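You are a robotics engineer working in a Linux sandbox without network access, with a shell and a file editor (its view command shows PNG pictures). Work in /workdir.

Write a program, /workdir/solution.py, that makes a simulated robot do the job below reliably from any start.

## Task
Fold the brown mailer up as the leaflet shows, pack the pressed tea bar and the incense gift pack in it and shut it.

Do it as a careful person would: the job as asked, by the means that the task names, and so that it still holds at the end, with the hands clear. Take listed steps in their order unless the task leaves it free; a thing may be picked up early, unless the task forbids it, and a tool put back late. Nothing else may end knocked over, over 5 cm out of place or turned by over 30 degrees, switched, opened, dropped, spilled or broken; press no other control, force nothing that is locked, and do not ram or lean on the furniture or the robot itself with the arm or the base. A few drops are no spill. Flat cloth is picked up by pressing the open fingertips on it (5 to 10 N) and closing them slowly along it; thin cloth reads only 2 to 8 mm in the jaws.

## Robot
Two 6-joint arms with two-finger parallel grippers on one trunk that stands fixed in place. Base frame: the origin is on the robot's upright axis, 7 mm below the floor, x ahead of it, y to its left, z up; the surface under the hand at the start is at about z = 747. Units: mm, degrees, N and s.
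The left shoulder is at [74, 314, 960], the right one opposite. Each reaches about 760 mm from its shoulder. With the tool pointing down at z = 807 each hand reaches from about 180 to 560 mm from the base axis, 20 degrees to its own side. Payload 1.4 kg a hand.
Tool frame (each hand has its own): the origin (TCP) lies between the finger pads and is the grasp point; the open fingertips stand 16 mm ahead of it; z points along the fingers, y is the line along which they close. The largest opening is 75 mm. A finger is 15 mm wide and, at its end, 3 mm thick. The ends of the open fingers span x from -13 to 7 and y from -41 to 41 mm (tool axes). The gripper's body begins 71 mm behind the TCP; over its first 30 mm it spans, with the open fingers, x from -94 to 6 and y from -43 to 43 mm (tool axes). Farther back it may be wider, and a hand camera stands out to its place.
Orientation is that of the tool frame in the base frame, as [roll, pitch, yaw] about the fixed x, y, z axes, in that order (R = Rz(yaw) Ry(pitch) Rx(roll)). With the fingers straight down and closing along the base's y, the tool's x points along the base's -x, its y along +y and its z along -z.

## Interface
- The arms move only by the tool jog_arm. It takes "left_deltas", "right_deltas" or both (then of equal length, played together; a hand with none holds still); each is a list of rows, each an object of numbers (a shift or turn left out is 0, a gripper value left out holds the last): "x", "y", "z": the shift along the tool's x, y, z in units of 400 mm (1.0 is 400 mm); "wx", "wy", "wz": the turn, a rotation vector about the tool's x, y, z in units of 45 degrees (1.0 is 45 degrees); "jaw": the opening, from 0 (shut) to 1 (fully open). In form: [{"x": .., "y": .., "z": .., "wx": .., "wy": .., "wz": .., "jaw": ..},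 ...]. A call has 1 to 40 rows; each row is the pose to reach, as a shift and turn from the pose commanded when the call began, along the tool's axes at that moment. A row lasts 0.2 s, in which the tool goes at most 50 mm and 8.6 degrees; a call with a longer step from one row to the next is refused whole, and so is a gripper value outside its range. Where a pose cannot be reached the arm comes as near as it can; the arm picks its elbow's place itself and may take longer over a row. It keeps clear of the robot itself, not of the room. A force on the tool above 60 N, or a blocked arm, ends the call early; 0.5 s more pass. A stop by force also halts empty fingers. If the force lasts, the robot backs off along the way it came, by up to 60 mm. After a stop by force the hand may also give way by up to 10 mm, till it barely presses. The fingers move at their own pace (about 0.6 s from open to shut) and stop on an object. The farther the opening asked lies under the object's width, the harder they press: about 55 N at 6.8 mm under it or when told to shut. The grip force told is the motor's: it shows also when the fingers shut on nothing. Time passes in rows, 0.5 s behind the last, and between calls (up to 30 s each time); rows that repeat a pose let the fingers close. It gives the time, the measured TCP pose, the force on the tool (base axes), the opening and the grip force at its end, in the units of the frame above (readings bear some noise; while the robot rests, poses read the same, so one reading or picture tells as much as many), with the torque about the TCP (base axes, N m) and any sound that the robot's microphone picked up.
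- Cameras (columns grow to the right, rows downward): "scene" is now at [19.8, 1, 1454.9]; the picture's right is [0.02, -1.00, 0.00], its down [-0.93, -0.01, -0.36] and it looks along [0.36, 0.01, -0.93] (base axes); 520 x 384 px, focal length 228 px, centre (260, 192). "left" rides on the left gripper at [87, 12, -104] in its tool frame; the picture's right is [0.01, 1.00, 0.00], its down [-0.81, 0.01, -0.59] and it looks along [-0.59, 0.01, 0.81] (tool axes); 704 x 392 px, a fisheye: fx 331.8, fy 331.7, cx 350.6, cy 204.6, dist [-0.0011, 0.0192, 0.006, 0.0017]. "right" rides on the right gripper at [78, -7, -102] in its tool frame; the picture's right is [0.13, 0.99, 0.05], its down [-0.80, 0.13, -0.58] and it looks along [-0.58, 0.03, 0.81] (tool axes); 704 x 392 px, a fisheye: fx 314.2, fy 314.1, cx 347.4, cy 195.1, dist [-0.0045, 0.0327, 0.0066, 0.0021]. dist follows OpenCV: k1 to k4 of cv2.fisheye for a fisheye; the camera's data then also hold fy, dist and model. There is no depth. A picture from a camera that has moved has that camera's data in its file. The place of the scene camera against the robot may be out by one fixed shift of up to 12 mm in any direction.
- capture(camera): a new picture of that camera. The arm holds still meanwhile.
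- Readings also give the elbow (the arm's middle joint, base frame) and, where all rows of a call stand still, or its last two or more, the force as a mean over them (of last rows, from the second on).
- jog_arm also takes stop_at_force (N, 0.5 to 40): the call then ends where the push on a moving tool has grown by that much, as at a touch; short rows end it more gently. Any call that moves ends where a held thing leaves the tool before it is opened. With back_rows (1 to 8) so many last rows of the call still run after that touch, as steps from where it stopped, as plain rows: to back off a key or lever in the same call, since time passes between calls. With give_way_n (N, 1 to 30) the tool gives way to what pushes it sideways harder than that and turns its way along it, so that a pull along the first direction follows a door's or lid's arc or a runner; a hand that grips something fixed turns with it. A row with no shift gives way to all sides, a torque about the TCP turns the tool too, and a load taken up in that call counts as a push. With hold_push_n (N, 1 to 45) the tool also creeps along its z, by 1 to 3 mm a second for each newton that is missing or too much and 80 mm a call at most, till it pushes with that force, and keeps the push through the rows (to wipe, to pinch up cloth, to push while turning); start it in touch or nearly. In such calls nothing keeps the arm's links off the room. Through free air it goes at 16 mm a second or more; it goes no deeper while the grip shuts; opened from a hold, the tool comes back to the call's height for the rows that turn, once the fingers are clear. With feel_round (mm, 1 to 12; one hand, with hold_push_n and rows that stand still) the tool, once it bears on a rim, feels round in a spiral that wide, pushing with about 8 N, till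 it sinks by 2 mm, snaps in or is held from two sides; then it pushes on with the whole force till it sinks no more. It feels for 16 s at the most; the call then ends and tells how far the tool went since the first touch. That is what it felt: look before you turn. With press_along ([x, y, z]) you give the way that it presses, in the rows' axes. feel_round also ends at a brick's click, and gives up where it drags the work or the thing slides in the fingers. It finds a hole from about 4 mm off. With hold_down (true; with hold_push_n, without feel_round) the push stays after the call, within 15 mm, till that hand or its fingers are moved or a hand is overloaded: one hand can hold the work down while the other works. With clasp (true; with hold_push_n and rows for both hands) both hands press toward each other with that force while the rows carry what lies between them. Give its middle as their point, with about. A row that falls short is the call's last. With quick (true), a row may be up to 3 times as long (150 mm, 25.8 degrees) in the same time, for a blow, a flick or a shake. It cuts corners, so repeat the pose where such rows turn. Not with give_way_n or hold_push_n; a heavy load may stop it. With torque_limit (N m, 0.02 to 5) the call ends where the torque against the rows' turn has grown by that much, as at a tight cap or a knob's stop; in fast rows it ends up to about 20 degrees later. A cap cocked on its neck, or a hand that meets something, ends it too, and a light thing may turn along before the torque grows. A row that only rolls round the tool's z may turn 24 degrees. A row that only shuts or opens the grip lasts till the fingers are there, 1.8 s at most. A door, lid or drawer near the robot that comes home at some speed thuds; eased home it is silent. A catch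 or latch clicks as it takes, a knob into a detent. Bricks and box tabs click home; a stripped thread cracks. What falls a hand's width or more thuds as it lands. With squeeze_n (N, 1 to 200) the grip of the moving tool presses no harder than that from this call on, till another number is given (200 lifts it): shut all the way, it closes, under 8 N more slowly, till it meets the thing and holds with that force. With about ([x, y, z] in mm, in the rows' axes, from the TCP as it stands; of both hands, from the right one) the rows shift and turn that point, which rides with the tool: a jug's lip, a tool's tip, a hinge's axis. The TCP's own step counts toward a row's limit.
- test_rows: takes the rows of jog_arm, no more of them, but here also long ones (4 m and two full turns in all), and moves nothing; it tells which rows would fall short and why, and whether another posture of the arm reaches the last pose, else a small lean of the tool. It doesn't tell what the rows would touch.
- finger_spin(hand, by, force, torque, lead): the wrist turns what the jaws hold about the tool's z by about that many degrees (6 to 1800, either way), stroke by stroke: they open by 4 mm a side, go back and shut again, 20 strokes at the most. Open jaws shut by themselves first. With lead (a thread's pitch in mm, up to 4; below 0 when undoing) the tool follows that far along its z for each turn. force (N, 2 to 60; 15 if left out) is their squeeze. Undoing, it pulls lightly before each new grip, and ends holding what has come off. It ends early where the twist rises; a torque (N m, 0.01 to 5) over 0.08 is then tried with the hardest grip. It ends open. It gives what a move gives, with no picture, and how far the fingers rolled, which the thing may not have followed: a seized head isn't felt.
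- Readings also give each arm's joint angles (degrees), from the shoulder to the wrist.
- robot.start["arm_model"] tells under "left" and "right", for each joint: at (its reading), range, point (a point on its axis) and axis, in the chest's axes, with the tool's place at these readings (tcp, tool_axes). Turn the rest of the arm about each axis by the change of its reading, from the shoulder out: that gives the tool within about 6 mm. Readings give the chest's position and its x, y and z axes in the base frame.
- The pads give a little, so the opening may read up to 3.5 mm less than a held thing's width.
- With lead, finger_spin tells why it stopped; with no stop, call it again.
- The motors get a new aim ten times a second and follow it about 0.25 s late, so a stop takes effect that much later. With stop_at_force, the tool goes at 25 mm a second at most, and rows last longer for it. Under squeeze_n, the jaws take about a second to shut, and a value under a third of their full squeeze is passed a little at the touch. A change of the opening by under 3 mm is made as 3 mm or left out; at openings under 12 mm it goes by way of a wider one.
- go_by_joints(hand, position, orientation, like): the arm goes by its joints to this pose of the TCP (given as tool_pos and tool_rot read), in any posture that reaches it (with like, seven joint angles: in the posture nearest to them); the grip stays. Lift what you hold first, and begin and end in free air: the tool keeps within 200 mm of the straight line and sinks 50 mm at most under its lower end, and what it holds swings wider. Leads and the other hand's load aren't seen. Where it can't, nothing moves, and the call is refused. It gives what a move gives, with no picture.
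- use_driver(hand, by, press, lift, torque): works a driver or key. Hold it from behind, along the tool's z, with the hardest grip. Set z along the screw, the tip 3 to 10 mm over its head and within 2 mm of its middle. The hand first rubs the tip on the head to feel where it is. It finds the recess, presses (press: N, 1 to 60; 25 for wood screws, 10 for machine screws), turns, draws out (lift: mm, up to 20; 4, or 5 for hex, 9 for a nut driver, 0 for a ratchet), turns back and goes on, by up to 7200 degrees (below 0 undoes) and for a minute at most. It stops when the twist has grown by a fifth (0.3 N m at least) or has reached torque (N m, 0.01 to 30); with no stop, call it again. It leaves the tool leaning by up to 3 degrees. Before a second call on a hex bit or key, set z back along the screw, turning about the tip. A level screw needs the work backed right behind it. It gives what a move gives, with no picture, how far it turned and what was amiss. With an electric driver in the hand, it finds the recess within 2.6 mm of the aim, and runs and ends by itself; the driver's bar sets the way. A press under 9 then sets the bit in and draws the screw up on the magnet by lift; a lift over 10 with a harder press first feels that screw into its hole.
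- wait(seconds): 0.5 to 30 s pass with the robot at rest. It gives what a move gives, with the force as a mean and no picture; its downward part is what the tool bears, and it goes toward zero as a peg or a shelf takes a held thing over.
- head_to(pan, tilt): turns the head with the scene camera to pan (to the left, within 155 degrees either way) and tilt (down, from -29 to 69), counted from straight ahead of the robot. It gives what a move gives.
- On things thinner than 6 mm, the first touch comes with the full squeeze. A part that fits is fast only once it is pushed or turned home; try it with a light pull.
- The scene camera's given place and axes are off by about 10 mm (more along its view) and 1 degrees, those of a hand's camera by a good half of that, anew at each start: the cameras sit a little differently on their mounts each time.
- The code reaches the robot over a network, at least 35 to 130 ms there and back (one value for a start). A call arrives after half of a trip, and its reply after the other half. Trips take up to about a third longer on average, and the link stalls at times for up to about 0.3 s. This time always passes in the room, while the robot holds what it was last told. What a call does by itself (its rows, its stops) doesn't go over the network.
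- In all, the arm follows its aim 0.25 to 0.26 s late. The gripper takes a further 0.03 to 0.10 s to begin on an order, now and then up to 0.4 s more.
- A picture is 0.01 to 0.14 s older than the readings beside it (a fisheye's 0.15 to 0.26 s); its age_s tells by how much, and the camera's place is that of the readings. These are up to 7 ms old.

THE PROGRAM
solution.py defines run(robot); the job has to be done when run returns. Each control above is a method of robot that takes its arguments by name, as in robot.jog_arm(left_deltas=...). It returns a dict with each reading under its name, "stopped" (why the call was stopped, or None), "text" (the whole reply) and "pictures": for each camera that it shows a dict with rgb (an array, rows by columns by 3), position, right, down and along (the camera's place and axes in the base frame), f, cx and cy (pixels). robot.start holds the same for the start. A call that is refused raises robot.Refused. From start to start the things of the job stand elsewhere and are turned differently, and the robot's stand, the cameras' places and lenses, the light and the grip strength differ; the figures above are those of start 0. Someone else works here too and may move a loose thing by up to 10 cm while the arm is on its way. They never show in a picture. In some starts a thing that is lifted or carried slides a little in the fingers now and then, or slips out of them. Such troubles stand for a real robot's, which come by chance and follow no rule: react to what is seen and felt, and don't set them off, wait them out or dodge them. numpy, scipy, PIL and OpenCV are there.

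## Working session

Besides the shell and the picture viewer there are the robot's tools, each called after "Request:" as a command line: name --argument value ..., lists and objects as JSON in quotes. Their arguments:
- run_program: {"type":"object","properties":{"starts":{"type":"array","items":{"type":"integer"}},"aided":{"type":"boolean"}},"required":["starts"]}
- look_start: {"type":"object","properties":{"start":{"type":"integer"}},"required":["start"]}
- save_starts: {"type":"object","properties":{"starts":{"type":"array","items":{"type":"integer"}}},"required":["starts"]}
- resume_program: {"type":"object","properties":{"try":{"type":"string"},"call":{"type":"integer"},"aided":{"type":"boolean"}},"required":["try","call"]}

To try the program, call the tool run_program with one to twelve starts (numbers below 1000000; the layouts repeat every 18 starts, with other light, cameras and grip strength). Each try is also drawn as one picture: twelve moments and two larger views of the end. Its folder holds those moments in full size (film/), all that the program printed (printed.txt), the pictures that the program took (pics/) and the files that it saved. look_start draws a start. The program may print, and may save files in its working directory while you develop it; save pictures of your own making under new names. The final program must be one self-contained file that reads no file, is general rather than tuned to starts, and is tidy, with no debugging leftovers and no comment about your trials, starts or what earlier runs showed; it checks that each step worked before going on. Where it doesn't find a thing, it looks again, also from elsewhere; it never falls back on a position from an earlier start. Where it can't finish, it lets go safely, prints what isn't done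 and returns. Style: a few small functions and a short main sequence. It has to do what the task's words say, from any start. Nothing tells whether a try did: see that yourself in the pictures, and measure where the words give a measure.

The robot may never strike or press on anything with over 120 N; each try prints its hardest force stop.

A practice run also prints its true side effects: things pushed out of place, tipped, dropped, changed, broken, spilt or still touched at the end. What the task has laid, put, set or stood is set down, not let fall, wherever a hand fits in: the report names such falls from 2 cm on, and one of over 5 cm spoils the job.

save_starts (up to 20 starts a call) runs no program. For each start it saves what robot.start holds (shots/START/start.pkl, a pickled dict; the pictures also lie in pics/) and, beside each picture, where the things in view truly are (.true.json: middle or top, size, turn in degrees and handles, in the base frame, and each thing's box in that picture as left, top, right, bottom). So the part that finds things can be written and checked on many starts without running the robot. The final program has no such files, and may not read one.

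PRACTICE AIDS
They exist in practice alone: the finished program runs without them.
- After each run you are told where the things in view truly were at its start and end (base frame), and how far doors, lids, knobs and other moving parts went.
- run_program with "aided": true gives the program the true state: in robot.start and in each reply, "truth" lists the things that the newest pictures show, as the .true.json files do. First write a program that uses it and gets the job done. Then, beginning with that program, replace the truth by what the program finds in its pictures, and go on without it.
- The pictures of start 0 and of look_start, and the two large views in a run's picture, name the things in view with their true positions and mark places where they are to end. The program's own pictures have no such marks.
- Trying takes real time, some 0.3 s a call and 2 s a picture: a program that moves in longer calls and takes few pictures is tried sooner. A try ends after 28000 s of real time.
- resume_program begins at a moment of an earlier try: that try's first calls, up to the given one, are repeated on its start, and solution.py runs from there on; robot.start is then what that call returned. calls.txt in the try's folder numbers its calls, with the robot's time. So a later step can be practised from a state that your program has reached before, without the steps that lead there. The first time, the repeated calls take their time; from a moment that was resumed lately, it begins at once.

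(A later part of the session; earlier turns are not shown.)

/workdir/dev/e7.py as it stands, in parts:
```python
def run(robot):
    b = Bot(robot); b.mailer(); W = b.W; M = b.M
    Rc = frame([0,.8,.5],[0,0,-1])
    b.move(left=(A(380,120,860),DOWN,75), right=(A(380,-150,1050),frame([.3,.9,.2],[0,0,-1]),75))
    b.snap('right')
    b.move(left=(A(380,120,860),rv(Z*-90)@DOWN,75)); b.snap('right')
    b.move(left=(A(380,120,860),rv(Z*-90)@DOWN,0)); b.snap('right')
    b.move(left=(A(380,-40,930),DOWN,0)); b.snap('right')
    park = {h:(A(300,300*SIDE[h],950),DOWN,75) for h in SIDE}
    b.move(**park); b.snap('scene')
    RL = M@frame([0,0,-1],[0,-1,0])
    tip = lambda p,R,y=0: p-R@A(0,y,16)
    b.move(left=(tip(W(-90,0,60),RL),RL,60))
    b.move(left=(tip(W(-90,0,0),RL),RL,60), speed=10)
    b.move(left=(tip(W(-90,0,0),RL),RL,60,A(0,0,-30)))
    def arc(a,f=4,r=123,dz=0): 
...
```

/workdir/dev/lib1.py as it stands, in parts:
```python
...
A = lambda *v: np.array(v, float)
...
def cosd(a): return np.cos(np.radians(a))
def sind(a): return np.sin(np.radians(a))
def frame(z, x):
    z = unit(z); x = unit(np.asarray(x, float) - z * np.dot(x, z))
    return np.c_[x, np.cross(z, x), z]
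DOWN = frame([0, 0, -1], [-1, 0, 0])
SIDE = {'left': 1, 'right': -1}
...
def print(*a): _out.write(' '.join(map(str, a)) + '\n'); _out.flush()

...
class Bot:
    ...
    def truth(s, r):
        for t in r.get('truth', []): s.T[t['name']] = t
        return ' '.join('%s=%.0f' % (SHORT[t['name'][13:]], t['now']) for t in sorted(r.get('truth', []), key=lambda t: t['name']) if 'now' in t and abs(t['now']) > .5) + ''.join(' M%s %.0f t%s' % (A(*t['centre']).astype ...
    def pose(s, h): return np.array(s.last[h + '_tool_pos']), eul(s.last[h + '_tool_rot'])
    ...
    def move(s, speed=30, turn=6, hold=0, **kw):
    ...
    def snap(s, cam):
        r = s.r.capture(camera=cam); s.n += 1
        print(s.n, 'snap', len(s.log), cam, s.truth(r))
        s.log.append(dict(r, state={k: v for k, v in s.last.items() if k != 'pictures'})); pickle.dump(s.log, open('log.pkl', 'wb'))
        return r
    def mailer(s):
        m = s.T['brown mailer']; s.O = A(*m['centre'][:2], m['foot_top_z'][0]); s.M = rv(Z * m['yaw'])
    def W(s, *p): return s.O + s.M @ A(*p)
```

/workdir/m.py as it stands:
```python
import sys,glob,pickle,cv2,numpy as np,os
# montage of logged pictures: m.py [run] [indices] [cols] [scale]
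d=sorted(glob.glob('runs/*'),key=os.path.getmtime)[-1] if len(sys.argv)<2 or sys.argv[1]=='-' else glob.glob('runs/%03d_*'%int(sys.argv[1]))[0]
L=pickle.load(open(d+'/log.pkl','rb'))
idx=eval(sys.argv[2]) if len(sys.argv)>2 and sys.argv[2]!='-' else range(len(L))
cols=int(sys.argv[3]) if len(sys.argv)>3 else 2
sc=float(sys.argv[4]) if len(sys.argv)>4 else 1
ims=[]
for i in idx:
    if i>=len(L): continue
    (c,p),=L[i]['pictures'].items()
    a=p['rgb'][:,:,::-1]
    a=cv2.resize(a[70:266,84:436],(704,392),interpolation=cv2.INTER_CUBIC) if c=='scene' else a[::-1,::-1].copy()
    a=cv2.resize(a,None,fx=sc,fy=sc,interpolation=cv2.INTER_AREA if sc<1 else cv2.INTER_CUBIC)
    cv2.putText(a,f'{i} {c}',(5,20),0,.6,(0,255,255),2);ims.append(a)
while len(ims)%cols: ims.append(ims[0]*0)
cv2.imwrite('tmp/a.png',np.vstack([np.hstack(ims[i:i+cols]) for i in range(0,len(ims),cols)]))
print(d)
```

Request:
run_program --starts '[17]' --aided true

```text
start 17: the program crashed; ended at 0 s after 0 calls; force stops 0; side effects: none; picture: runs/011_start17/film.png
truly, at the start (base frame, mm): brown mailer middle [395.0, 37.0, 735.0], turned -88.0 degrees; pressed tea bar middle [402.0, 321.0, 743.0], turned -76.0 degrees; brown mailer inside top [399.0, 37.0, 736.0], turned -88.0 degrees; incense gift pack middle [464.0, -356.0, 742.0], turned -45.0 degrees; brown mailer right inner wall middle [402.0, -156.0, 735.0], turned to 0.0 degrees (shut 90.0, open 0.0); brown mailer left outer wall middle [391.0, 165.0, 735.0], turned to -0.0 degrees (shut 90.0, open 0.0); brown mailer right wall top middle [401.0, -124.0, 735.0], turned to 0.0 degrees (shut 90.0, open 0.0); brown mailer left wall top middle [390.0, 198.0, 735.0], turned to 0.0 degrees (shut 90.0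, open 0.0); brown mailer left front ear middle [309.0, 153.0, 735.0], turned to -0.0 degrees (shut 90.0, open 0.0); brown mailer right outer wall middle [400.0, -91.0, 735.0], turned to -0.0 degrees (shut 90.0, open 0.0); brown mailer left inner wall middle [388.0, 230.0, 735.0], turned to 0.0 degrees (shut 90.0, open 0.0); brown mailer right front ear middle [317.0, -84.0, 735.0], turned to -0.0 degrees (shut 90.0, open 0.0); brown mailer left back ear middle [473.0, 158.0, 735.0], turned to 0.0 degrees (shut 90.0, open 0.0); brown mailer right back ear middle [482.0, -79.0, 735.0], turned to 0.0 degrees (shut 90.0, open 0.0); brown mailer front wall middle [312.0, 34.0, 735.0], turned to 0.0 degrees (shut 90.0, open 0.0); brown mailer back wall middle [479.0, 40.0, 735.0], turned to -0.0 degrees (shut 90.0, open 0.0)
truly, at the end (base frame, mm): brown mailer middle [395.0, 37.0, 735.0], turned -88.0 degrees; pressed tea bar middle [402.0, 321.0, 743.0], turned -76.0 degrees; brown mailer inside top [399.0, 37.0, 736.0], turned -88.0 degrees; incense gift pack middle [464.0, -356.0, 742.0], turned -45.0 degrees; brown mailer right inner wall middle [402.0, -156.0, 735.0], turned to 0.0 degrees (shut 90.0, open 0.0); brown mailer left outer wall middle [391.0, 165.0, 735.0], turned to -0.0 degrees (shut 90.0, open 0.0); brown mailer right wall top middle [401.0, -124.0, 735.0], turned to 0.0 degrees (shut 90.0, open 0.0); brown mailer left wall top middle [390.0, 198.0, 735.0], turned to 0.0 degrees (shut 90.0, open 0.0); brown mailer left front ear middle [309.0, 153.0, 735.0], turned to -0.0 degrees (shut 90.0, open 0.0); brown mailer right outer wall middle [400.0, -91.0, 735.0], turned to -0.0 degrees (shut 90.0, open 0.0); brown mailer left inner wall middle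 [388.0, 230.0, 735.0], turned to 0.0 degrees (shut 90.0, open 0.0); brown mailer right front ear middle [317.0, -84.0, 735.0], turned to -0.0 degrees (shut 90.0, open 0.0); brown mailer left back ear middle [473.0, 158.0, 735.0], turned to 0.0 degrees (shut 90.0, open 0.0); brown mailer right back ear middle [482.0, -79.0, 735.0], turned to 0.0 degrees (shut 90.0, open 0.0); brown mailer front wall middle [312.0, 34.0, 735.0], turned to 0.0 degrees (shut 90.0, open 0.0); brown mailer back wall middle [479.0, 40.0, 735.0], turned to -0.0 degrees (shut 90.0, open 0.0)
truly, parts that move: brown mailer right inner wall turns from 90 (shut) to 0 (open) degrees: 0 at the start, 0 to 0 on the way, 0 at the end; brown mailer left outer wall turns from 90 (shut) to 0 (open) degrees: -0 at the start, -0 to -0 on the way, -0 at the end; brown mailer right wall top turns from 90 (shut) to 0 (open) degrees: 0 at the start, 0 to 0 on the way, 0 at the end; brown mailer left wall top turns from 90 (shut) to 0 (open) degrees: 0 at the start, 0 to 0 on the way, 0 at the end; brown mailer left front ear turns from 90 (shut) to 0 (open) degrees: -0 at the start, -0 to -0 on the way, -0 at the end; brown mailer right outer wall turns from 90 (shut) to 0 (open) degrees: -0 at the start, -0 to -0 on the way, -0 at the end; brown mailer left inner wall turns from 90 (shut) to 0 (open) degrees: 0 at the start, 0 to 0 on the way, 0 at the end; brown mailer right front ear turns from 90 (shut) to 0 (open) degrees: -0 at the start, -0 to -0 on the way, -0 at the end
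Traceback (most recent call last):
  File "solution.py", line 108, in run
    b.move(left=(A(380,120,860),DOWN,75), right=(A(380,-150,1050),frame([.3,.9,.2],[0,0,-1]),75))
    ~~~~~~^^^^^^^^^^^^^^^^^^^^^^^^^^^^^^^^^^^^^^^^^^^^^^^^^^^^^^^^^^^^^^^^^^^^^^^^^^^^^^^^^^^^^^^
  File "solution.py", line 79, in move
    if min((q - LIM[:, 0]).min(), (LIM[:, 1] - q).min()) < 0: raise RuntimeError('unreachable %s %s %s' % (h, p, q))
                                                              ^^^^^^^^^^^^^^^^^^^^^^^^^^^^^^^^^^^^^^^^^^^^^^^^^^^^^^
RuntimeError: unreachable right [ 380. -150. 1050.] [  -2.8    9.6  149.4 -107.    19.6   36.4]
```

```bash
cd /workdir; ./o 33; python3 m.py - "[0,1,2,3,6,7]" 2 1
```

```text
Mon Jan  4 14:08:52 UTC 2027
/workdir/runs/011_start17
    ~~~~~~^^^^^^^^^^^^^^^^^^^^^^^^^^^^^^^^^^^^^^^^^^^^^^^^^^^^^^^^^^^^^^^^^^^^^^^^^^^^^^^^^^^^^^^
  File "solution.py", line 79, in move
    if min((q - LIM[:, 0]).min(), (LIM[:, 1] - q).min()) < 0: raise RuntimeError('unreachable %s %s %s' % (h, p, q))
                                                              ^^^^^^^^^^^^^^^^^^^^^^^^^^^^^^^^^^^^^^^^^^^^^^^^^^^^^^
RuntimeError: unreachable right [ 380. -150. 1050.] [  -2.8    9.6  149.4 -107.    19.6   36.4]Traceback (most recent call last):
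  File "/workdir/m.py", line 4, in <module>
    L=pickle.load(open(d+'/log.pkl','rb'))
                  ~~~~^^^^^^^^^^^^^^^^^^^
FileNotFoundError: [Errno 2] No such file or directory: 'runs/011_start17/log.pkl'
```

View /workdir/tmp/a.png

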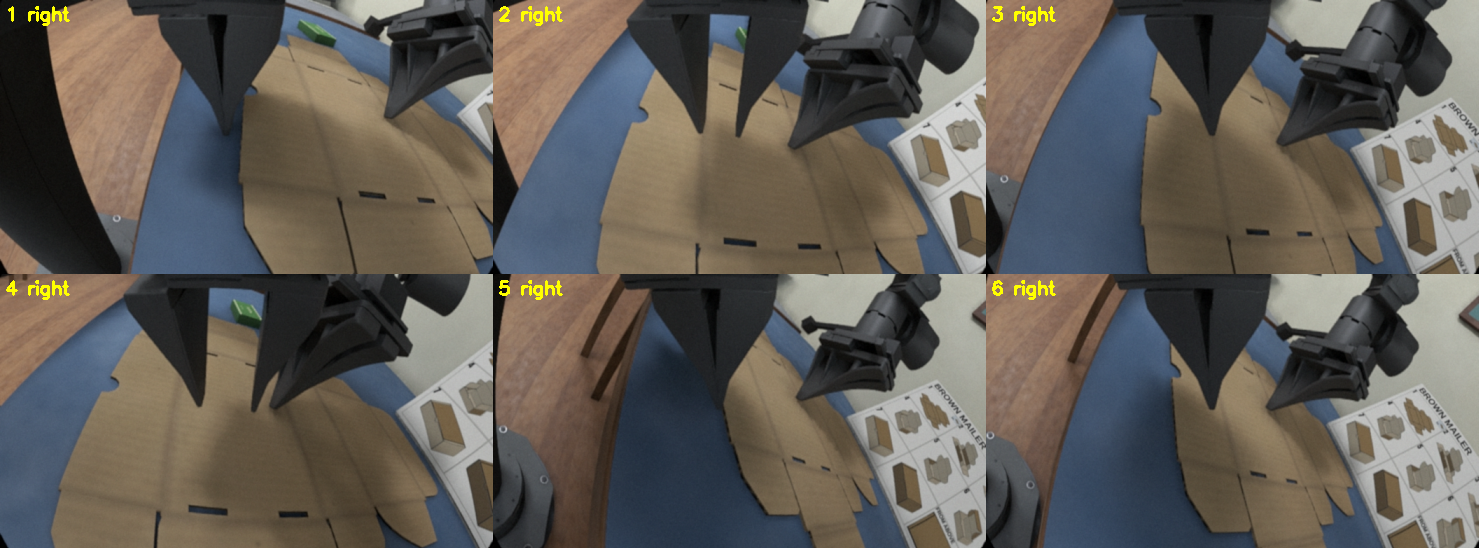

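```bash
cd /workdir; cat > dry.py <<'E'
import sys,pickle,json,runpy,os
i=int(sys.argv[1]);s=pickle.load(open(f'/workdir/shots/{i}/start.pkl','rb'))
s['truth']=json.load(open(f'/workdir/shots/{i}/pics/000_scene.true.json'))['things']
class R:
    start=s
    def __getattr__(self,n): return lambda **k:s
os.chdir('/workdir/tmp');runpy.run_path('../solution.py')['run'](R());print('dry ok')
E
sed -i 's/right=(A(380,-150,1050),frame(\[.3,.9,.2\],\[0,0,-1\]),75)/right=(A(400,-70,930),frame([.2,.9,-.5],[0,0,-1]),75)/; s/A(380,-40,930)/A(380,30,930)/; s/A(380,120,860)/A(420,110,900)/g' dev/e7.py; cat dev/lib1.py dev/e7.py > solution.py; python3 dry.py 17 2>&1 | tail -4
```

```text
dry ok
```

Request:
run_program --starts '[17]' --aided true

```text
start 17: the program ran to its end; ended at 124 s after 42 calls; force stops 0; side effects: gift mailer is still touched; gift mailer right side is still touched; gift mailer left side is still touched; picture: runs/012_start17/film.png
truly, at the start (base frame, mm): brown mailer middle [395.0, 37.0, 735.0], turned -88.0 degrees; pressed tea bar middle [402.0, 321.0, 743.0], turned -76.0 degrees; brown mailer inside top [399.0, 37.0, 736.0], turned -88.0 degrees; incense gift pack middle [464.0, -356.0, 742.0], turned -45.0 degrees; brown mailer right inner wall middle [402.0, -156.0, 735.0], turned to 0.0 degrees (shut 90.0, open 0.0); brown mailer left outer wall middle [391.0, 165.0, 735.0], turned to -0.0 degrees (shut 90.0, open 0.0); brown mailer right wall top middle [401.0, -124.0, 735.0], turned to 0.0 degrees (shut 90.0, open 0.0); brown mailer left wall top middle [390.0, 198.0, 735.0], turned to 0.0 degrees (shut 90.0, open 0.0); brown mailer left front ear middle [309.0, 153.0, 735.0], turned to -0.0 degrees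 (shut 90.0, open 0.0); brown mailer right outer wall middle [400.0, -91.0, 735.0], turned to -0.0 degrees (shut 90.0, open 0.0); brown mailer left inner wall middle [388.0, 230.0, 735.0], turned to 0.0 degrees (shut 90.0, open 0.0); brown mailer right front ear middle [317.0, -84.0, 735.0], turned to -0.0 degrees (shut 90.0, open 0.0); brown mailer left back ear middle [473.0, 158.0, 735.0], turned to 0.0 degrees (shut 90.0, open 0.0); brown mailer right back ear middle [482.0, -79.0, 735.0], turned to 0.0 degrees (shut 90.0, open 0.0); brown mailer front wall middle [312.0, 34.0, 735.0], turned to 0.0 degrees (shut 90.0, open 0.0); brown mailer back wall middle [479.0, 40.0, 735.0], turned to -0.0 degrees (shut 90.0, open 0.0)
truly, at the end (base frame, mm): brown mailer middle [395.0, 37.0, 735.0], turned -88.0 degrees; pressed tea bar middle [402.0, 321.0, 743.0], turned -76.0 degrees; brown mailer inside top [399.0, 37.0, 736.0], turned -88.0 degrees; incense gift pack middle [464.0, -356.0, 742.0], turned -45.0 degrees; brown mailer right inner wall middle [399.0, -82.0, 827.0], turned to -2.4 degrees (shut 90.0, open 0.0); brown mailer right wall top middle [399.0, -72.0, 797.0], turned to -7.8 degrees (shut 90.0, open 0.0); brown mailer left outer wall middle [391.0, 165.0, 735.0], turned to -0.0 degrees (shut 90.0, open 0.0); brown mailer right outer wall middle [399.0, -66.0, 764.0], turned to 80.9 degrees (shut 90.0, open 0.0); brown mailer left wall top middle [390.0, 198.0, 735.0], turned to 0.0 degrees (shut 90.0, open 0.0); brown mailer left front ear middle [309.0, 152.0, 735.0], turned to 0.0 degrees (shut 90.0, open 0.0); brown mailer left back ear middle [473.0, 158.0, 735.0], turned to 0.0 degrees (shut 90.0, open 0.0); brown mailer left inner wall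 middle [388.0, 230.0, 735.0], turned to -0.0 degrees (shut 90.0, open 0.0); brown mailer right back ear middle [482.0, -79.0, 735.0], turned to 0.0 degrees (shut 90.0, open 0.0); brown mailer right front ear middle [317.0, -85.0, 735.0], turned to 0.0 degrees (shut 90.0, open 0.0); brown mailer front wall middle [312.0, 34.0, 735.0], turned to 0.0 degrees (shut 90.0, open 0.0); brown mailer back wall middle [479.0, 40.0, 735.0], turned to 0.0 degrees (shut 90.0, open 0.0)
truly, parts that move: brown mailer right inner wall turns from 90 (shut) to 0 (open) degrees: 0 at the start, -14.1 to 15.9 on the way, -2.4 at the end; brown mailer left outer wall turns from 90 (shut) to 0 (open) degrees: -0 at the start, -0 to -0 on the way, -0 at the end; brown mailer right wall top turns from 90 (shut) to 0 (open) degrees: 0 at the start, -21.5 to 17.8 on the way, -7.8 at the end; brown mailer left wall top turns from 90 (shut) to 0 (open) degrees: 0 at the start, 0 to 0 on the way, 0 at the end; brown mailer left front ear turns from 90 (shut) to 0 (open) degrees: -0 at the start, -0 to -0 on the way, 0 at the end; brown mailer right outer wall turns from 90 (shut) to 0 (open) degrees: -0 at the start, -0 to 121.1 on the way, 80.9 at the end; brown mailer left inner wall turns from 90 (shut) to 0 (open) degrees: 0 at the start, 0 to 0 on the way, -0 at the end; brown mailer right front ear turns from 90 (shut) to 0 (open) degrees: -0 at the start, -0 to -0 on the way, 0 at the end
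```

```bash
cd /workdir; rm tmp/a.png; ./o 33; python3 m.py - "[0,1,2,3,6,7]" 2 1
```

```text
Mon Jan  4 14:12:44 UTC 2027
/workdir/runs/012_start17
11 l [-90   0  76] e[-1.4 -0.4  0.3] F[-2 -3  0] g59.8 |  M[395  37 735] -88 t0
12 l [-90   0  16] e[ 0.  -1.3  3.1] F[-1 -1  4] g59.8 |  M[395  37 735] -88 t0
13 l [-90   0  16] e[-1.5 -3.5 -3.6] F[-3  0 28] g59.5 |  M[395  37 735] -88 t0
14 r [217   0  51] e[-0.5  1.9 -0.7] F[ 1 -3  0] g40.1 |  M[395  37 735] -88 t0
15 r [217   0  17] e[-1.3 -0.9  4.2] F[3 0 8] g40.1 |  M[395  37 735] -88 t0
z0 0.14237919647507624
16 r [206   0  19] e[-8.6  3.   3.6] F[7 0 3] g40.8 |  M[395  37 735] -88 t0
17 r [197   0  67] e[-11.1   2.9  -3.3] F[6 1 0] g40.3 | Ri=16 Ro=3 Rt=18 M[395  37 735] -88 t0
18 r [222   0  77] e[-0.2  0.5 -0.3] F[-1  2  0] g40.1 | Ri=1 Rt=2 M[395  37 735] -88 t0
19 r [228   0  43] e[-1.3 -2.6 -0.7] F[ 0 -2  3] g74.9 | Ri=1 Rt=2 M[395  37 735] -88 t0
20 r [137   0  48] e[ 2.3 -0.6 -2.6] F[ 1  2 -2] g74.9 | Ri=7 Ro=11 Rt=9 M[395  37 735] -88 t0
21 r [136   0  66] e[ 3.  -2.3 -7.4] F[ 1  2 -2] g74.9 | Ri=3 Ro=19 Rt=7 M[395  37 735] -88 t0
22 r [143   0  48] e[ 1.3  0.3 -2.6] F[ 1 -2  0] g74.9 | Ri=5 Ro=12 Rt=7 M[395  37 735] -88 t0
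23 r [143   0  48] e[ 1.4  0.3 -2.6] F[ 0 -2  1] g74.9 | Ri=5 Ro=12 Rt=7 M[395  37 735] -88 t0
24 r [125   0  79] e[  6.6  -1.  -10.1] F[ 2  1 -2] g74.9 | Ri=3 Ro=30 Rt=4 M[395  37 735] -88 t0
25 r [143   0  48] e[-0.1  1.1 -0.8] F[1 1 0] g74.9 | Ri=3 Ro=15 Rt=5 M[395  37 735] -88 t0
26 r [143   0  48] e[-0.1  1.3 -1.2] F[ 0 -2  0] g74.9 | Ri=3 Ro=15 Rt=5 M[395  37 735] -88 t0
27 snap 5 right Ri=3 Ro=15 Rt=5 M[395  37 735] -88 t0
28 r [110   0  88] e[ 5.2 -0.4 -8.6] F[ 3  2 -2] g74.9 | Ri=3 Ro=51 Rt=5 M[395  37 735] -88 t0
29 r [138   0  62] e[-0.2 -0.6 -1.1] F[ 0 -3  2] g74.9 | Ri=3 Ro=24 Rt=5 M[395  37 735] -88 t0
30 r [138   0  62] e[-0.2 -0.5 -1. ] F[-1 -2  1] g74.9 | Ri=3 Ro=24 Rt=5 M[395  37 735] -88 t0
31 r [93  0 91] e[ 6.6 -0.8 -6.8] F[ 3  2 -1] g74.9 | Ri=3 Ro=73 Rt=5 M[395  37 735] -88 t0
32 r [128   0  76] e[ 1.  -0.1 -1.3] F[-1 -1  1] g74.9 | Ri=3 Ro=40 Rt=5 M[395  37 735] -88 t0
33 r [128   0  76] e[ 1.2 -0.1 -1.3] F[-1 -2  0] g74.9 | Ri=3 Ro=40 Rt=5 M[395  37 735] -88 t0
34 snap 6 right Ri=3 Ro=40 Rt=5 M[395  37 735] -88 t0
35 r [76  0 88] e[ 7.4  0.3 -3.6] F[ 4 -2  2] g74.9 | Ri=-5 Ro=97 Rt=-4 M[395  37 735] -88 t0
36 r [114   0  86] e[ 1.7  0.4 -1.3] F[-2 -1  0] g74.9 | Ro=60 Rt=1 M[395  37 735] -88 t0
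37 r [114   0  86] e[ 1.7  0.4 -1.3] F[ 0 -2  0] g74.9 | Ro=60 Rt=1 M[395  37 735] -88 t0
38 r [61  0 79] e[6.8 2.9 1.9] F[ 4 -3  3] g74.9 | Ri=-14 Ro=121 Rt=-22 M[395  37 735] -88 t0
39 r [97  0 90] e[ 1.5  1.8 -1.6] F[ 0 -1  0] g74.9 | Ri=-2 Ro=81 Rt=-8 M[395  37 735] -88 t0
40 r [97  0 90] e[ 1.4  0.9 -1.7] F[ 0  0 -1] g74.9 | Ri=-2 Ro=81 Rt=-8 M[395  37 735] -88 t0
41 snap 7 right Ri=-2 Ro=81 Rt=-8 M[395  37 735] -88 t0
Ri=-2 Ro=81 Rt=-8 M[395  37 735] -88 t0
runs/012_start17
```

View /workdir/tmp/a.png

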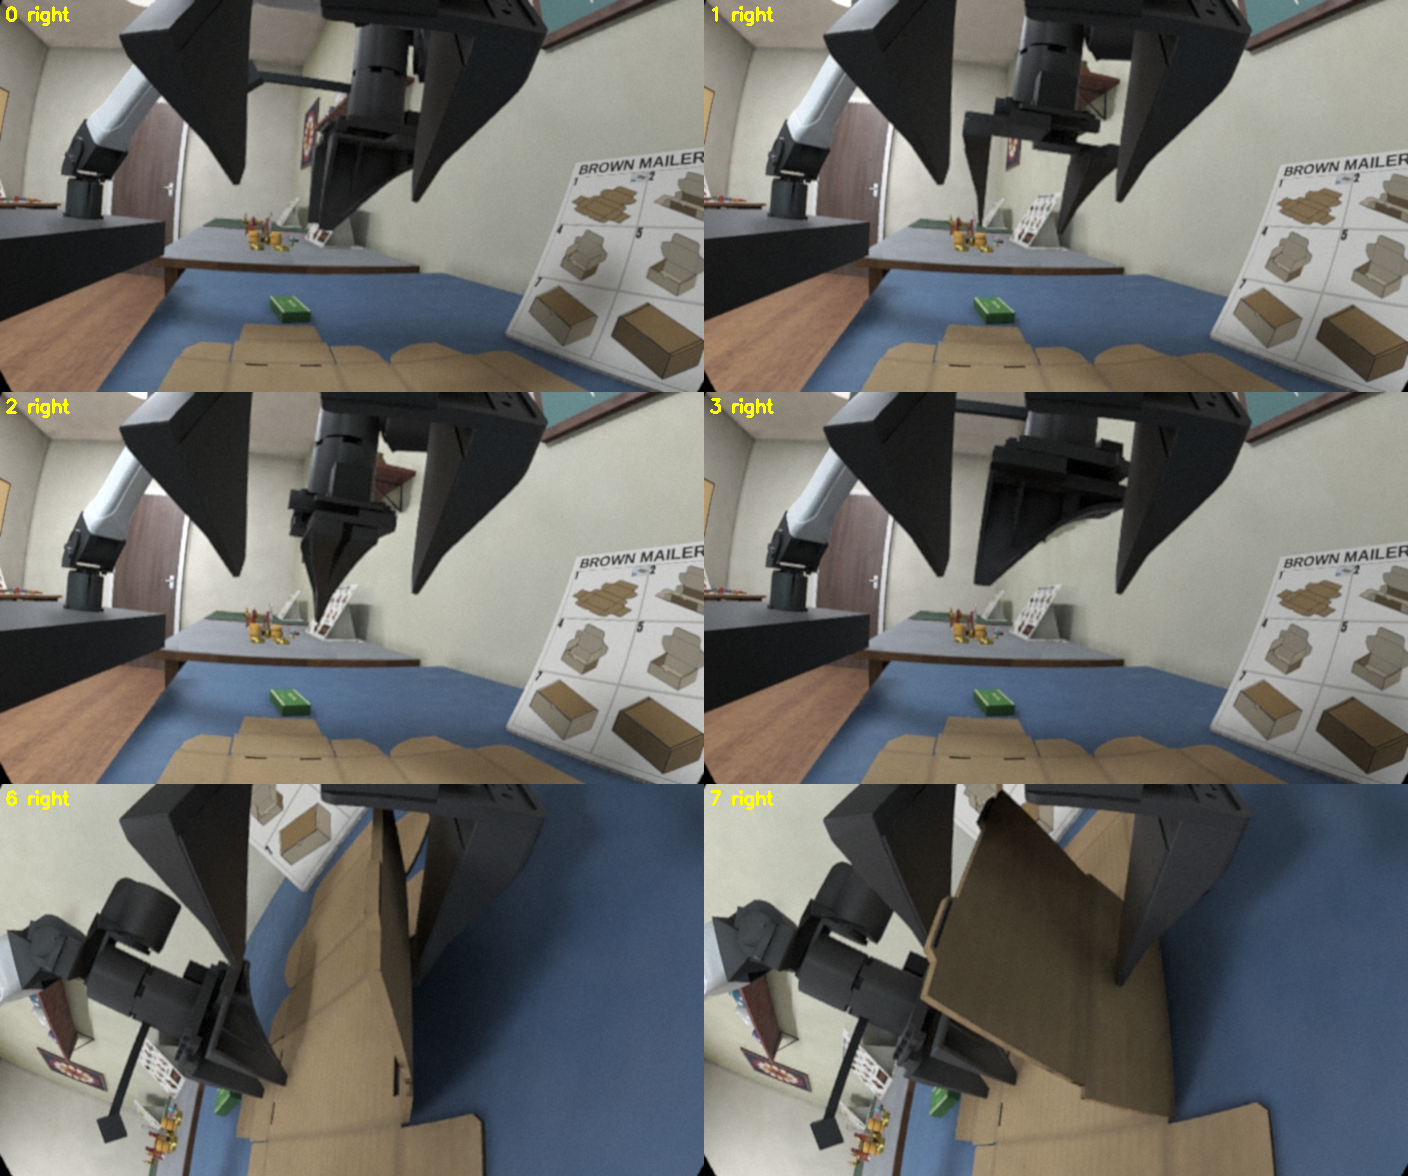

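```bash
cd /workdir; cat > dev/e8.py <<'E'
def run(robot):
    b = Bot(robot); b.mailer(); W = b.W; M = b.M
    tip = lambda p,R,y=0: p-R@A(0,y,16)
    z0=0
    def arc(a,f=4,r=123,dz=0): 
        d = A(cosd(a),0,sind(a)); return (tip(W(*(A(98,0,z0+dz)+r*d)),R,ty),R,g,M@(-f*d))
    th=60
    R = M@frame([-sind(th),0,-cosd(th)],[0,-1,0]); g=75; ty = g/2*np.sign(-R[2,1])
    for a in (75,65,55,45): b.move(right=arc(a,0,50),speed=10)
    b.move(right=arc(20,0,160))
    b.last=robot.wait(seconds=10);print(b.truth(b.last))
    g=0;ty=0;th=75;R = M@frame([-sind(th),0,-cosd(th)],[0,-1,0])
    b.move(right=arc(22,0,140))
    a0=45
    for a in (90,120,150,170):
        b.move(right=[arc(x,0,50) for x in np.linspace(a0,a,8)],speed=10,hold=3)
        if a==150: b.last=robot.wait(seconds=10);print(b.truth(b.last))
        b.move(right=[arc(x,0,50) for x in np.linspace(a,a0,6)],speed=10)
    b.last=robot.wait(seconds=10);print(b.truth(b.last))
    b.snap('right')
E
cat dev/lib1.py dev/e8.py > solution.py; tail -3 runs/012_start17/calls.txt
```

```text
40 103.3 s jog_arm
41 103.3 s capture
42 123.9 s wait
```

Request:
resume_program --try "012_start17" --call 42 --aided true

```text
start 17: the program ran to its end; ended at 188 s after 18 calls; force stops 0; side effects: gift mailer is still touched; gift mailer left side is still touched; picture: runs/013_start17/film.png
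truly, at the start (base frame, mm): brown mailer middle [395.0, 37.0, 735.0], turned -88.0 degrees; pressed tea bar middle [402.0, 321.0, 743.0], turned -76.0 degrees; brown mailer inside top [399.0, 37.0, 736.0], turned -88.0 degrees; incense gift pack middle [464.0, -356.0, 742.0], turned -45.0 degrees; brown mailer right inner wall middle [402.0, -156.0, 735.0], turned to 0.0 degrees (shut 90.0, open 0.0); brown mailer left outer wall middle [391.0, 165.0, 735.0], turned to -0.0 degrees (shut 90.0, open 0.0); brown mailer right wall top middle [401.0, -124.0, 735.0], turned to 0.0 degrees (shut 90.0, open 0.0); brown mailer left wall top middle [390.0, 198.0, 735.0], turned to 0.0 degrees (shut 90.0, open 0.0); brown mailer left front ear middle [309.0, 153.0, 735.0], turned to -0.0 degrees (shut 90.0, open 0.0); brown mailer right outer wall middle [400.0, -91.0, 735.0], turned to -0.0 degrees (shut 90.0, open 0.0); brown mailer left inner wall middle [388.0, 230.0, 735.0], turned to 0.0 degrees (shut 90.0, open 0.0); brown mailer right front ear middle [317.0, -84.0, 735.0], turned to -0.0 degrees (shut 90.0, open 0.0); brown mailer left back ear middle [473.0, 158.0, 735.0], turned to 0.0 degrees (shut 90.0, open 0.0); brown mailer right back ear middle [482.0, -79.0, 735.0], turned to 0.0 degrees (shut 90.0, open 0.0); brown mailer front wall middle [312.0, 34.0, 735.0], turned to 0.0 degrees (shut 90.0, open 0.0); brown mailer back wall middle [479.0, 40.0, 735.0], turned to -0.0 degrees (shut 90.0, open 0.0)
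truly, at the end (base frame, mm): brown mailer middle [395.0, 37.0, 735.0], turned -88.0 degrees; pressed tea bar middle [402.0, 321.0, 743.0], turned -76.0 degrees; brown mailer inside top [399.0, 37.0, 736.0], turned -88.0 degrees; incense gift pack middle [464.0, -356.0, 742.0], turned -45.0 degrees; brown mailer left outer wall middle [391.0, 165.0, 735.0], turned to -0.0 degrees (shut 90.0, open 0.0); brown mailer right wall top middle [399.0, -70.0, 797.0], turned to -7.5 degrees (shut 90.0, open 0.0); brown mailer right outer wall middle [399.0, -65.0, 764.0], turned to 82.9 degrees (shut 90.0, open 0.0); brown mailer right inner wall middle [399.0, -79.0, 828.0], turned to -2.2 degrees (shut 90.0, open 0.0); brown mailer left wall top middle [390.0, 198.0, 735.0], turned to 0.0 degrees (shut 90.0, open 0.0); brown mailer left front ear middle [309.0, 152.0, 735.0], turned to 0.0 degrees (shut 90.0, open 0.0); brown mailer left back ear middle [473.0, 158.0, 735.0], turned to 0.0 degrees (shut 90.0, open 0.0); brown mailer right back ear middle [482.0, -79.0, 735.0], turned to 0.0 degrees (shut 90.0, open 0.0); brown mailer left inner wall middle [388.0, 230.0, 735.0], turned to -0.0 degrees (shut 90.0, open 0.0); brown mailer right front ear middle [317.0, -85.0, 735.0], turned to 0.0 degrees (shut 90.0, open 0.0); brown mailer front wall middle [312.0, 34.0, 735.0], turned to 0.0 degrees (shut 90.0, open 0.0); brown mailer back wall middle [479.0, 40.0, 735.0], turned to 0.0 degrees (shut 90.0, open 0.0)
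truly, parts that move: brown mailer right inner wall turns from 90 (shut) to 0 (open) degrees: 0 at the start, -14.1 to 15.9 on the way, -2.2 at the end; brown mailer left outer wall turns from 90 (shut) to 0 (open) degrees: -0 at the start, -0 to -0 on the way, -0 at the end; brown mailer right wall top turns from 90 (shut) to 0 (open) degrees: 0 at the start, -21.5 to 17.8 on the way, -7.5 at the end; brown mailer left wall top turns from 90 (shut) to 0 (open) degrees: 0 at the start, 0 to 0 on the way, 0 at the end; brown mailer left front ear turns from 90 (shut) to 0 (open) degrees: -0 at the start, -0 to -0 on the way, 0 at the end; brown mailer right outer wall turns from 90 (shut) to 0 (open) degrees: -0 at the start, -0 to 141.4 on the way, 82.9 at the end; brown mailer left inner wall turns from 90 (shut) to 0 (open) degrees: 0 at the start, 0 to 0 on the way, -0 at the end; brown mailer right front ear turns from 90 (shut) to 0 (open) degrees: -0 at the start, -0 to -0 on the way, 0 at the end
```

```bash
cd /workdir; ./o 33
```

```text
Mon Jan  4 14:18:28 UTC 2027
/workdir/runs/013_start17
1 r [106   0  89] e[ 1.3 -0.6  0.8] F[-1 -2 -2] g74.9 | Ri=-2 Ro=72 Rt=-8 M[395  37 735] -88 t0
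2 r [114   0  86] e[-0.4 -0.1  4.4] F[0 0 0] g74.9 | Ri=-2 Ro=66 Rt=-8 M[395  37 735] -88 t0
3 r [122   0  81] e[-0.5  0.9  6.4] F[-1 -3  2] g74.9 | Ri=-2 Ro=61 Rt=-8 M[395  37 735] -88 t0
4 r [128   0  76] e[0.2 1.2 6.3] F[-1  0  1] g74.9 | Ri=-2 Ro=61 Rt=-8 M[395  37 735] -88 t0
5 r [243   0  95] e[ 0.5 -0.3  6. ] F[-2 -2  0] g74.9 | Ri=-2 Ro=61 Rt=-8 M[395  37 735] -88 t0
Ri=-2 Ro=61 Rt=-8 M[395  37 735] -88 t0
6 r [243   0  57] e[0.6 0.8 6.2] F[-2 -1  1] g0.0 | Ri=-2 Ro=61 Rt=-8 M[395  37 735] -88 t0
7 r [113   0  54] e[ 0.5 -0.5  5.3] F[ 2  2 -1] g0.0 | Ri=-2 Ro=90 Rt=-8 M[395  37 735] -88 t0
8 r [149   0  39] e[-0.9  2.3  5.7] F[-2 -1  0] g0.0 | Ri=-2 Ro=61 Rt=-8 M[395  37 735] -88 t0
9 r [88  0 47] e[ 0.8 -0.3  7.3] F[ 3 -1  1] g0.0 | Ri=-2 Ro=118 Rt=-8 M[395  37 735] -88 t0
10 r [149   0  39] e[-1.1  1.8  6. ] F[-1 -2  1] g0.0 | Ri=-2 Ro=64 Rt=-8 M[395  37 735] -88 t0
11 r [70  0 29] e[ 3.3  0.5 14.6] F[ 4 -1  4] g0.0 | Ri=-2 Ro=140 Rt=-8 M[395  37 735] -88 t0
Ri=-2 Ro=140 Rt=-8 M[395  37 735] -88 t0
12 r [149   0  39] e[-0.8  1.8  6.5] F[-1 -1  1] g0.0 | Ri=-2 Ro=82 Rt=-8 M[395  37 735] -88 t0
13 r [64  0 13] e[ 7.9 -0.1 27.2] F[10 -3  8] g0.0 | Ri=-2 Ro=141 Rt=-8 M[395  37 735] -88 t0
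14 r [149   0  39] e[-0.8  2.1  6.9] F[-2 -2  1] g0.0 | Ri=-2 Ro=83 Rt=-8 M[395  37 735] -88 t0
Ri=-2 Ro=83 Rt=-8 M[395  37 735] -88 t0
15 snap 0 right Ri=-2 Ro=83 Rt=-8 M[395  37 735] -88 t0
```

```bash
cd /workdir; cat > dev/e9.py <<'E'
def run(robot):
    b = Bot(robot); b.mailer(); W = b.W; M = b.M
    park = {h:(A(300,300*SIDE[h],950),DOWN,75) for h in SIDE}
    b.move(**park); b.snap('scene')
    RL = M@frame([0.3,0,-1],[0,-1,0])
    tip = lambda p,R,y=0: p-R@A(0,y,16)
    RL = M@frame([0.3,0,-1],[-1,0,0])
    b.move(left=(tip(W(-80,0,60),RL),RL,70))
    b.move(left=(tip(W(-80,0,0),RL),RL,70), speed=10)
    b.move(left=(tip(W(-80,0,3),RL),RL,70,A(0,0,-30)))
    def arc(a,f=4,r=123,dz=0): 
        d = A(cosd(a),0,sind(a)); return (tip(W(*(A(98,0,z0+dz)+r*d)),R,ty),R,g,M@(-f*d))
    th=15;N=10
    R = M@frame([-sind(th),0,-cosd(th)],[0,-1,0]); g=40; ty = g/2*np.sign(-R[2,1])
    b.move(right=(tip(W(232,0,30),R,ty),R,g))
    b.move(right=(tip(W(232,0,-4),R,ty),R,g), speed=10)
    p,Rm = b.pose('right'); z0 = (p+Rm@A(0,ty,16)-b.O)[2]; print('z0',z0); z0=np.clip(z0,-9,9)
    b.move(right=[arc(0,0,134),arc(0,0,119,-1),arc(0,N,123,-2)],speed=3)
    b.move(right=[arc(10,N),arc(24,N)],speed=5)
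    b.move(right=[arc(24,0),arc(22,0,150)])
    def P(a,r=50,f=0):
        th=np.interp(a,[0,100,180],[65,65,10]); R=M@frame([-sind(th),0,-cosd(th)],[0,-1,0])
        return (tip(W(98+r*cosd(a),0,z0+2+r*sind(a)),R),R,0,A(0,0,-f))
    b.move(right=[P(8,140),P(0,135)],speed=15)
    b.move(right=[P(0,100),P(10)],speed=8)
    a0=10
    for a,t,f in ((50,0,0),(70,0,0),(100,0,0),(100,0,0),(100,0,0),(100,20,0),(100,0,0),(130,0,0),(160,0,0),(160,0,0),(180,0,0),(180,0,20),(180,15,20)):
        b.move(right=[P(x) for x in np.linspace(a0,a,6)]+[P(a,50,f)],speed=15)
        if t: b.last=robot.wait(seconds=t);print('wait',t)
        a0=a*.3
        b.move(right=[P(x) for x in np.linspace(a,a0,6)],speed=15,hold=3)
    b.last=robot.wait(seconds=20);print(b.truth(b.last))
E
cat dev/lib1.py dev/e9.py > solution.py; python3 dry.py 17 2>&1 | tail -4
```

```text
dry ok
```

Request:
run_program --starts '[17,35]' --aided true

```text
start 17: the program ran to its end; ended at 161 s after 41 calls; force stops 0; side effects: gift mailer is still touched; picture: runs/014_start17/film.png
truly, at the start (base frame, mm): brown mailer middle [395.0, 37.0, 735.0], turned -88.0 degrees; pressed tea bar middle [402.0, 321.0, 743.0], turned -76.0 degrees; brown mailer inside top [399.0, 37.0, 736.0], turned -88.0 degrees; incense gift pack middle [464.0, -356.0, 742.0], turned -45.0 degrees; brown mailer right inner wall middle [402.0, -156.0, 735.0], turned to 0.0 degrees (shut 90.0, open 0.0); brown mailer left outer wall middle [391.0, 165.0, 735.0], turned to -0.0 degrees (shut 90.0, open 0.0); brown mailer right wall top middle [401.0, -124.0, 735.0], turned to 0.0 degrees (shut 90.0, open 0.0); brown mailer left wall top middle [390.0, 198.0, 735.0], turned to 0.0 degrees (shut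 90.0, open 0.0); brown mailer left front ear middle [309.0, 153.0, 735.0], turned to -0.0 degrees (shut 90.0, open 0.0); brown mailer right outer wall middle [400.0, -91.0, 735.0], turned to -0.0 degrees (shut 90.0, open 0.0); brown mailer left inner wall middle [388.0, 230.0, 735.0], turned to 0.0 degrees (shut 90.0, open 0.0); brown mailer right front ear middle [317.0, -84.0, 735.0], turned to -0.0 degrees (shut 90.0, open 0.0); brown mailer left back ear middle [473.0, 158.0, 735.0], turned to 0.0 degrees (shut 90.0, open 0.0); brown mailer right back ear middle [482.0, -79.0, 735.0], turned to 0.0 degrees (shut 90.0, open 0.0); brown mailer front wall middle [312.0, 34.0, 735.0], turned to 0.0 degrees (shut 90.0, open 0.0); brown mailer back wall middle [479.0, 40.0, 735.0], turned to -0.0 degrees (shut 90.0, open 0.0)
truly, at the end (base frame, mm): brown mailer middle [401.0, 88.0, 735.0], turned -89.0 degrees; pressed tea bar middle [406.0, 356.0, 743.0], turned -82.0 degrees; brown mailer inside top [405.0, 88.0, 736.0], turned -89.0 degrees; incense gift pack middle [464.0, -356.0, 742.0], turned -45.0 degrees; brown mailer left outer wall middle [398.0, 216.0, 735.0], turned to 0.1 degrees (shut 90.0, open 0.0); brown mailer right wall top middle [405.0, -51.0, 782.0], turned to 1.4 degrees (shut 90.0, open 0.0); brown mailer right inner wall middle [405.0, -55.0, 813.0], turned to 37.4 degrees (shut 90.0, open 0.0); brown mailer right outer wall middle [404.0, -30.0, 757.0], turned to 48.6 degrees (shut 90.0, open 0.0); brown mailer left wall top middle [397.0, 249.0, 735.0], turned to 0.2 degrees (shut 90.0, open 0.0); brown mailer left front ear middle [316.0, 205.0, 735.0], turned to 0.0 degrees (shut 90.0, open 0.0); brown mailer left back ear middle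 [481.0, 209.0, 735.0], turned to 0.1 degrees (shut 90.0, open 0.0); brown mailer front wall middle [318.0, 86.0, 735.0], turned to 0.0 degrees (shut 90.0, open 0.0); brown mailer left inner wall middle [397.0, 281.0, 735.0], turned to 0.1 degrees (shut 90.0, open 0.0); brown mailer right front ear middle [322.0, -32.0, 735.0], turned to 0.0 degrees (shut 90.0, open 0.0); brown mailer right back ear middle [486.0, -28.0, 735.0], turned to 0.0 degrees (shut 90.0, open 0.0); brown mailer back wall middle [485.0, 90.0, 735.0], turned to 0.0 degrees (shut 90.0, open 0.0)
truly, parts that move: brown mailer right inner wall turns from 90 (shut) to 0 (open) degrees: 0 at the start, 0 to 76.6 on the way, 37.4 at the end; brown mailer left outer wall turns from 90 (shut) to 0 (open) degrees: -0 at the start, -0 to 0.2 on the way, 0.1 at the end; brown mailer right wall top turns from 90 (shut) to 0 (open) degrees: 0 at the start, -1 to 10.7 on the way, 1.4 at the end; brown mailer left wall top turns from 90 (shut) to 0 (open) degrees: 0 at the start, 0 to 0.2 on the way, 0.2 at the end; brown mailer left front ear turns from 90 (shut) to 0 (open) degrees: -0 at the start, -0 to -0 on the way, 0 at the end; brown mailer right outer wall turns from 90 (shut) to 0 (open) degrees: -0 at the start, -0.1 to 91.2 on the way, 48.6 at the end; brown mailer left inner wall turns from 90 (shut) to 0 (open) degrees: 0 at the start, 0 to 0.2 on the way, 0.1 at the end; brown mailer right front ear turns from 90 (shut) to 0 (open) degrees: -0 at the start, -0 to -0 on the way, 0 at the end

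start 35: the program ran to its end; ended at 160 s after 41 calls; force stops 0; side effects: gift mailer is still touched; picture: runs/014_start35/film.png
truly, at the start (base frame, mm): brown mailer middle [395.0, 37.0, 735.0], turned -88.0 degrees; pressed tea bar middle [402.0, 321.0, 743.0], turned -76.0 degrees; brown mailer inside top [399.0, 37.0, 736.0], turned -88.0 degrees; incense gift pack middle [464.0, -356.0, 742.0], turned -45.0 degrees; brown mailer left outer wall middle [391.0, 165.0, 735.0], turned to -0.0 degrees (shut 90.0, open 0.0); brown mailer right front ear middle [317.0, -84.0, 735.0], turned to -0.0 degrees (shut 90.0, open 0.0); brown mailer left wall top middle [390.0, 198.0, 735.0], turned to 0.0 degrees (shut 90.0, open 0.0); brown mailer left front ear middle [309.0, 153.0, 735.0], turned to -0.0 degrees (shut 90.0, open 0.0); brown mailer left inner wall middle [388.0, 230.0, 735.0], turned to 0.0 degrees (shut 90.0, open 0.0); brown mailer right wall top middle [401.0, -124.0, 735.0], turned to 0.0 degrees (shut 90.0, open 0.0); brown mailer right inner wall middle [402.0, -156.0, 735.0], turned to 0.0 degrees (shut 90.0, open 0.0); brown mailer right outer wall middle [400.0, -91.0, 735.0], turned to -0.0 degrees (shut 90.0, open 0.0); brown mailer left back ear middle [473.0, 158.0, 735.0], turned to 0.0 degrees (shut 90.0, open 0.0); brown mailer front wall middle [312.0, 34.0, 735.0], turned to 0.0 degrees (shut 90.0, open 0.0); brown mailer back wall middle [479.0, 40.0, 735.0], turned to -0.0 degrees (shut 90.0, open 0.0); brown mailer right back ear middle [482.0, -79.0, 735.0], turned to 0.0 degrees (shut 90.0, open 0.0)
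truly, at the end (base frame, mm): brown mailer middle [398.0, 93.0, 735.0], turned -88.0 degrees; pressed tea bar middle [402.0, 361.0, 743.0], turned -82.0 degrees; brown mailer inside top [402.0, 93.0, 736.0], turned -88.0 degrees; incense gift pack middle [464.0, -356.0, 742.0], turned -45.0 degrees; brown mailer right inner wall middle [403.0, -100.0, 739.0], turned to 7.6 degrees (shut 90.0, open 0.0); brown mailer left outer wall middle [395.0, 220.0, 735.0], turned to 0.1 degrees (shut 90.0, open 0.0); brown mailer right wall top middle [402.0, -68.0, 735.0], turned to 0.3 degrees (shut 90.0, open 0.0); brown mailer left wall top middle [394.0, 253.0, 735.0], turned to 0.2 degrees (shut 90.0, open 0.0); brown mailer right outer wall middle [401.0, -35.0, 735.0], turned to -0.0 degrees (shut 90.0, open 0.0); brown mailer left front ear middle [313.0, 209.0, 735.0], turned to 0.7 degrees (shut 90.0, open 0.0); brown mailer left back ear middle [477.0, 213.0, 735.0], turned to 0.7 degrees (shut 90.0, open 0.0); brown mailer left inner wall middle [393.0, 286.0, 735.0], turned to 0.1 degrees (shut 90.0, open 0.0); brown mailer front wall middle [315.0, 90.0, 735.0], turned to 0.0 degrees (shut 90.0, open 0.0); brown mailer right front ear middle [319.0, -28.0, 735.0], turned to -0.0 degrees (shut 90.0, open 0.0); brown mailer right back ear middle [483.0, -24.0, 735.0], turned to -0.0 degrees (shut 90.0, open 0.0); brown mailer back wall middle [482.0, 95.0, 735.0], turned to 0.0 degrees (shut 90.0, open 0.0)
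truly, parts that move: brown mailer left outer wall turns from 90 (shut) to 0 (open) degrees: -0 at the start, -0 to 0.7 on the way, 0.1 at the end; brown mailer right front ear turns from 90 (shut) to 0 (open) degrees: -0 at the start, -0 to -0 on the way, -0 at the end; brown mailer left wall top turns from 90 (shut) to 0 (open) degrees: 0 at the start, 0 to 0.2 on the way, 0.2 at the end; brown mailer left front ear turns from 90 (shut) to 0 (open) degrees: -0 at the start, -0 to 0.7 on the way, 0.7 at the end; brown mailer left inner wall turns from 90 (shut) to 0 (open) degrees: 0 at the start, 0 to 0.1 on the way, 0.1 at the end; brown mailer right wall top turns from 90 (shut) to 0 (open) degrees: 0 at the start, -0.2 to 14.8 on the way, 0.3 at the end; brown mailer right inner wall turns from 90 (shut) to 0 (open) degrees: 0 at the start, -0.2 to 19.6 on the way, 7.6 at the end; brown mailer right outer wall turns from 90 (shut) to 0 (open) degrees: -0 at the start, -0 to 6.9 on the way, -0 at the end
```

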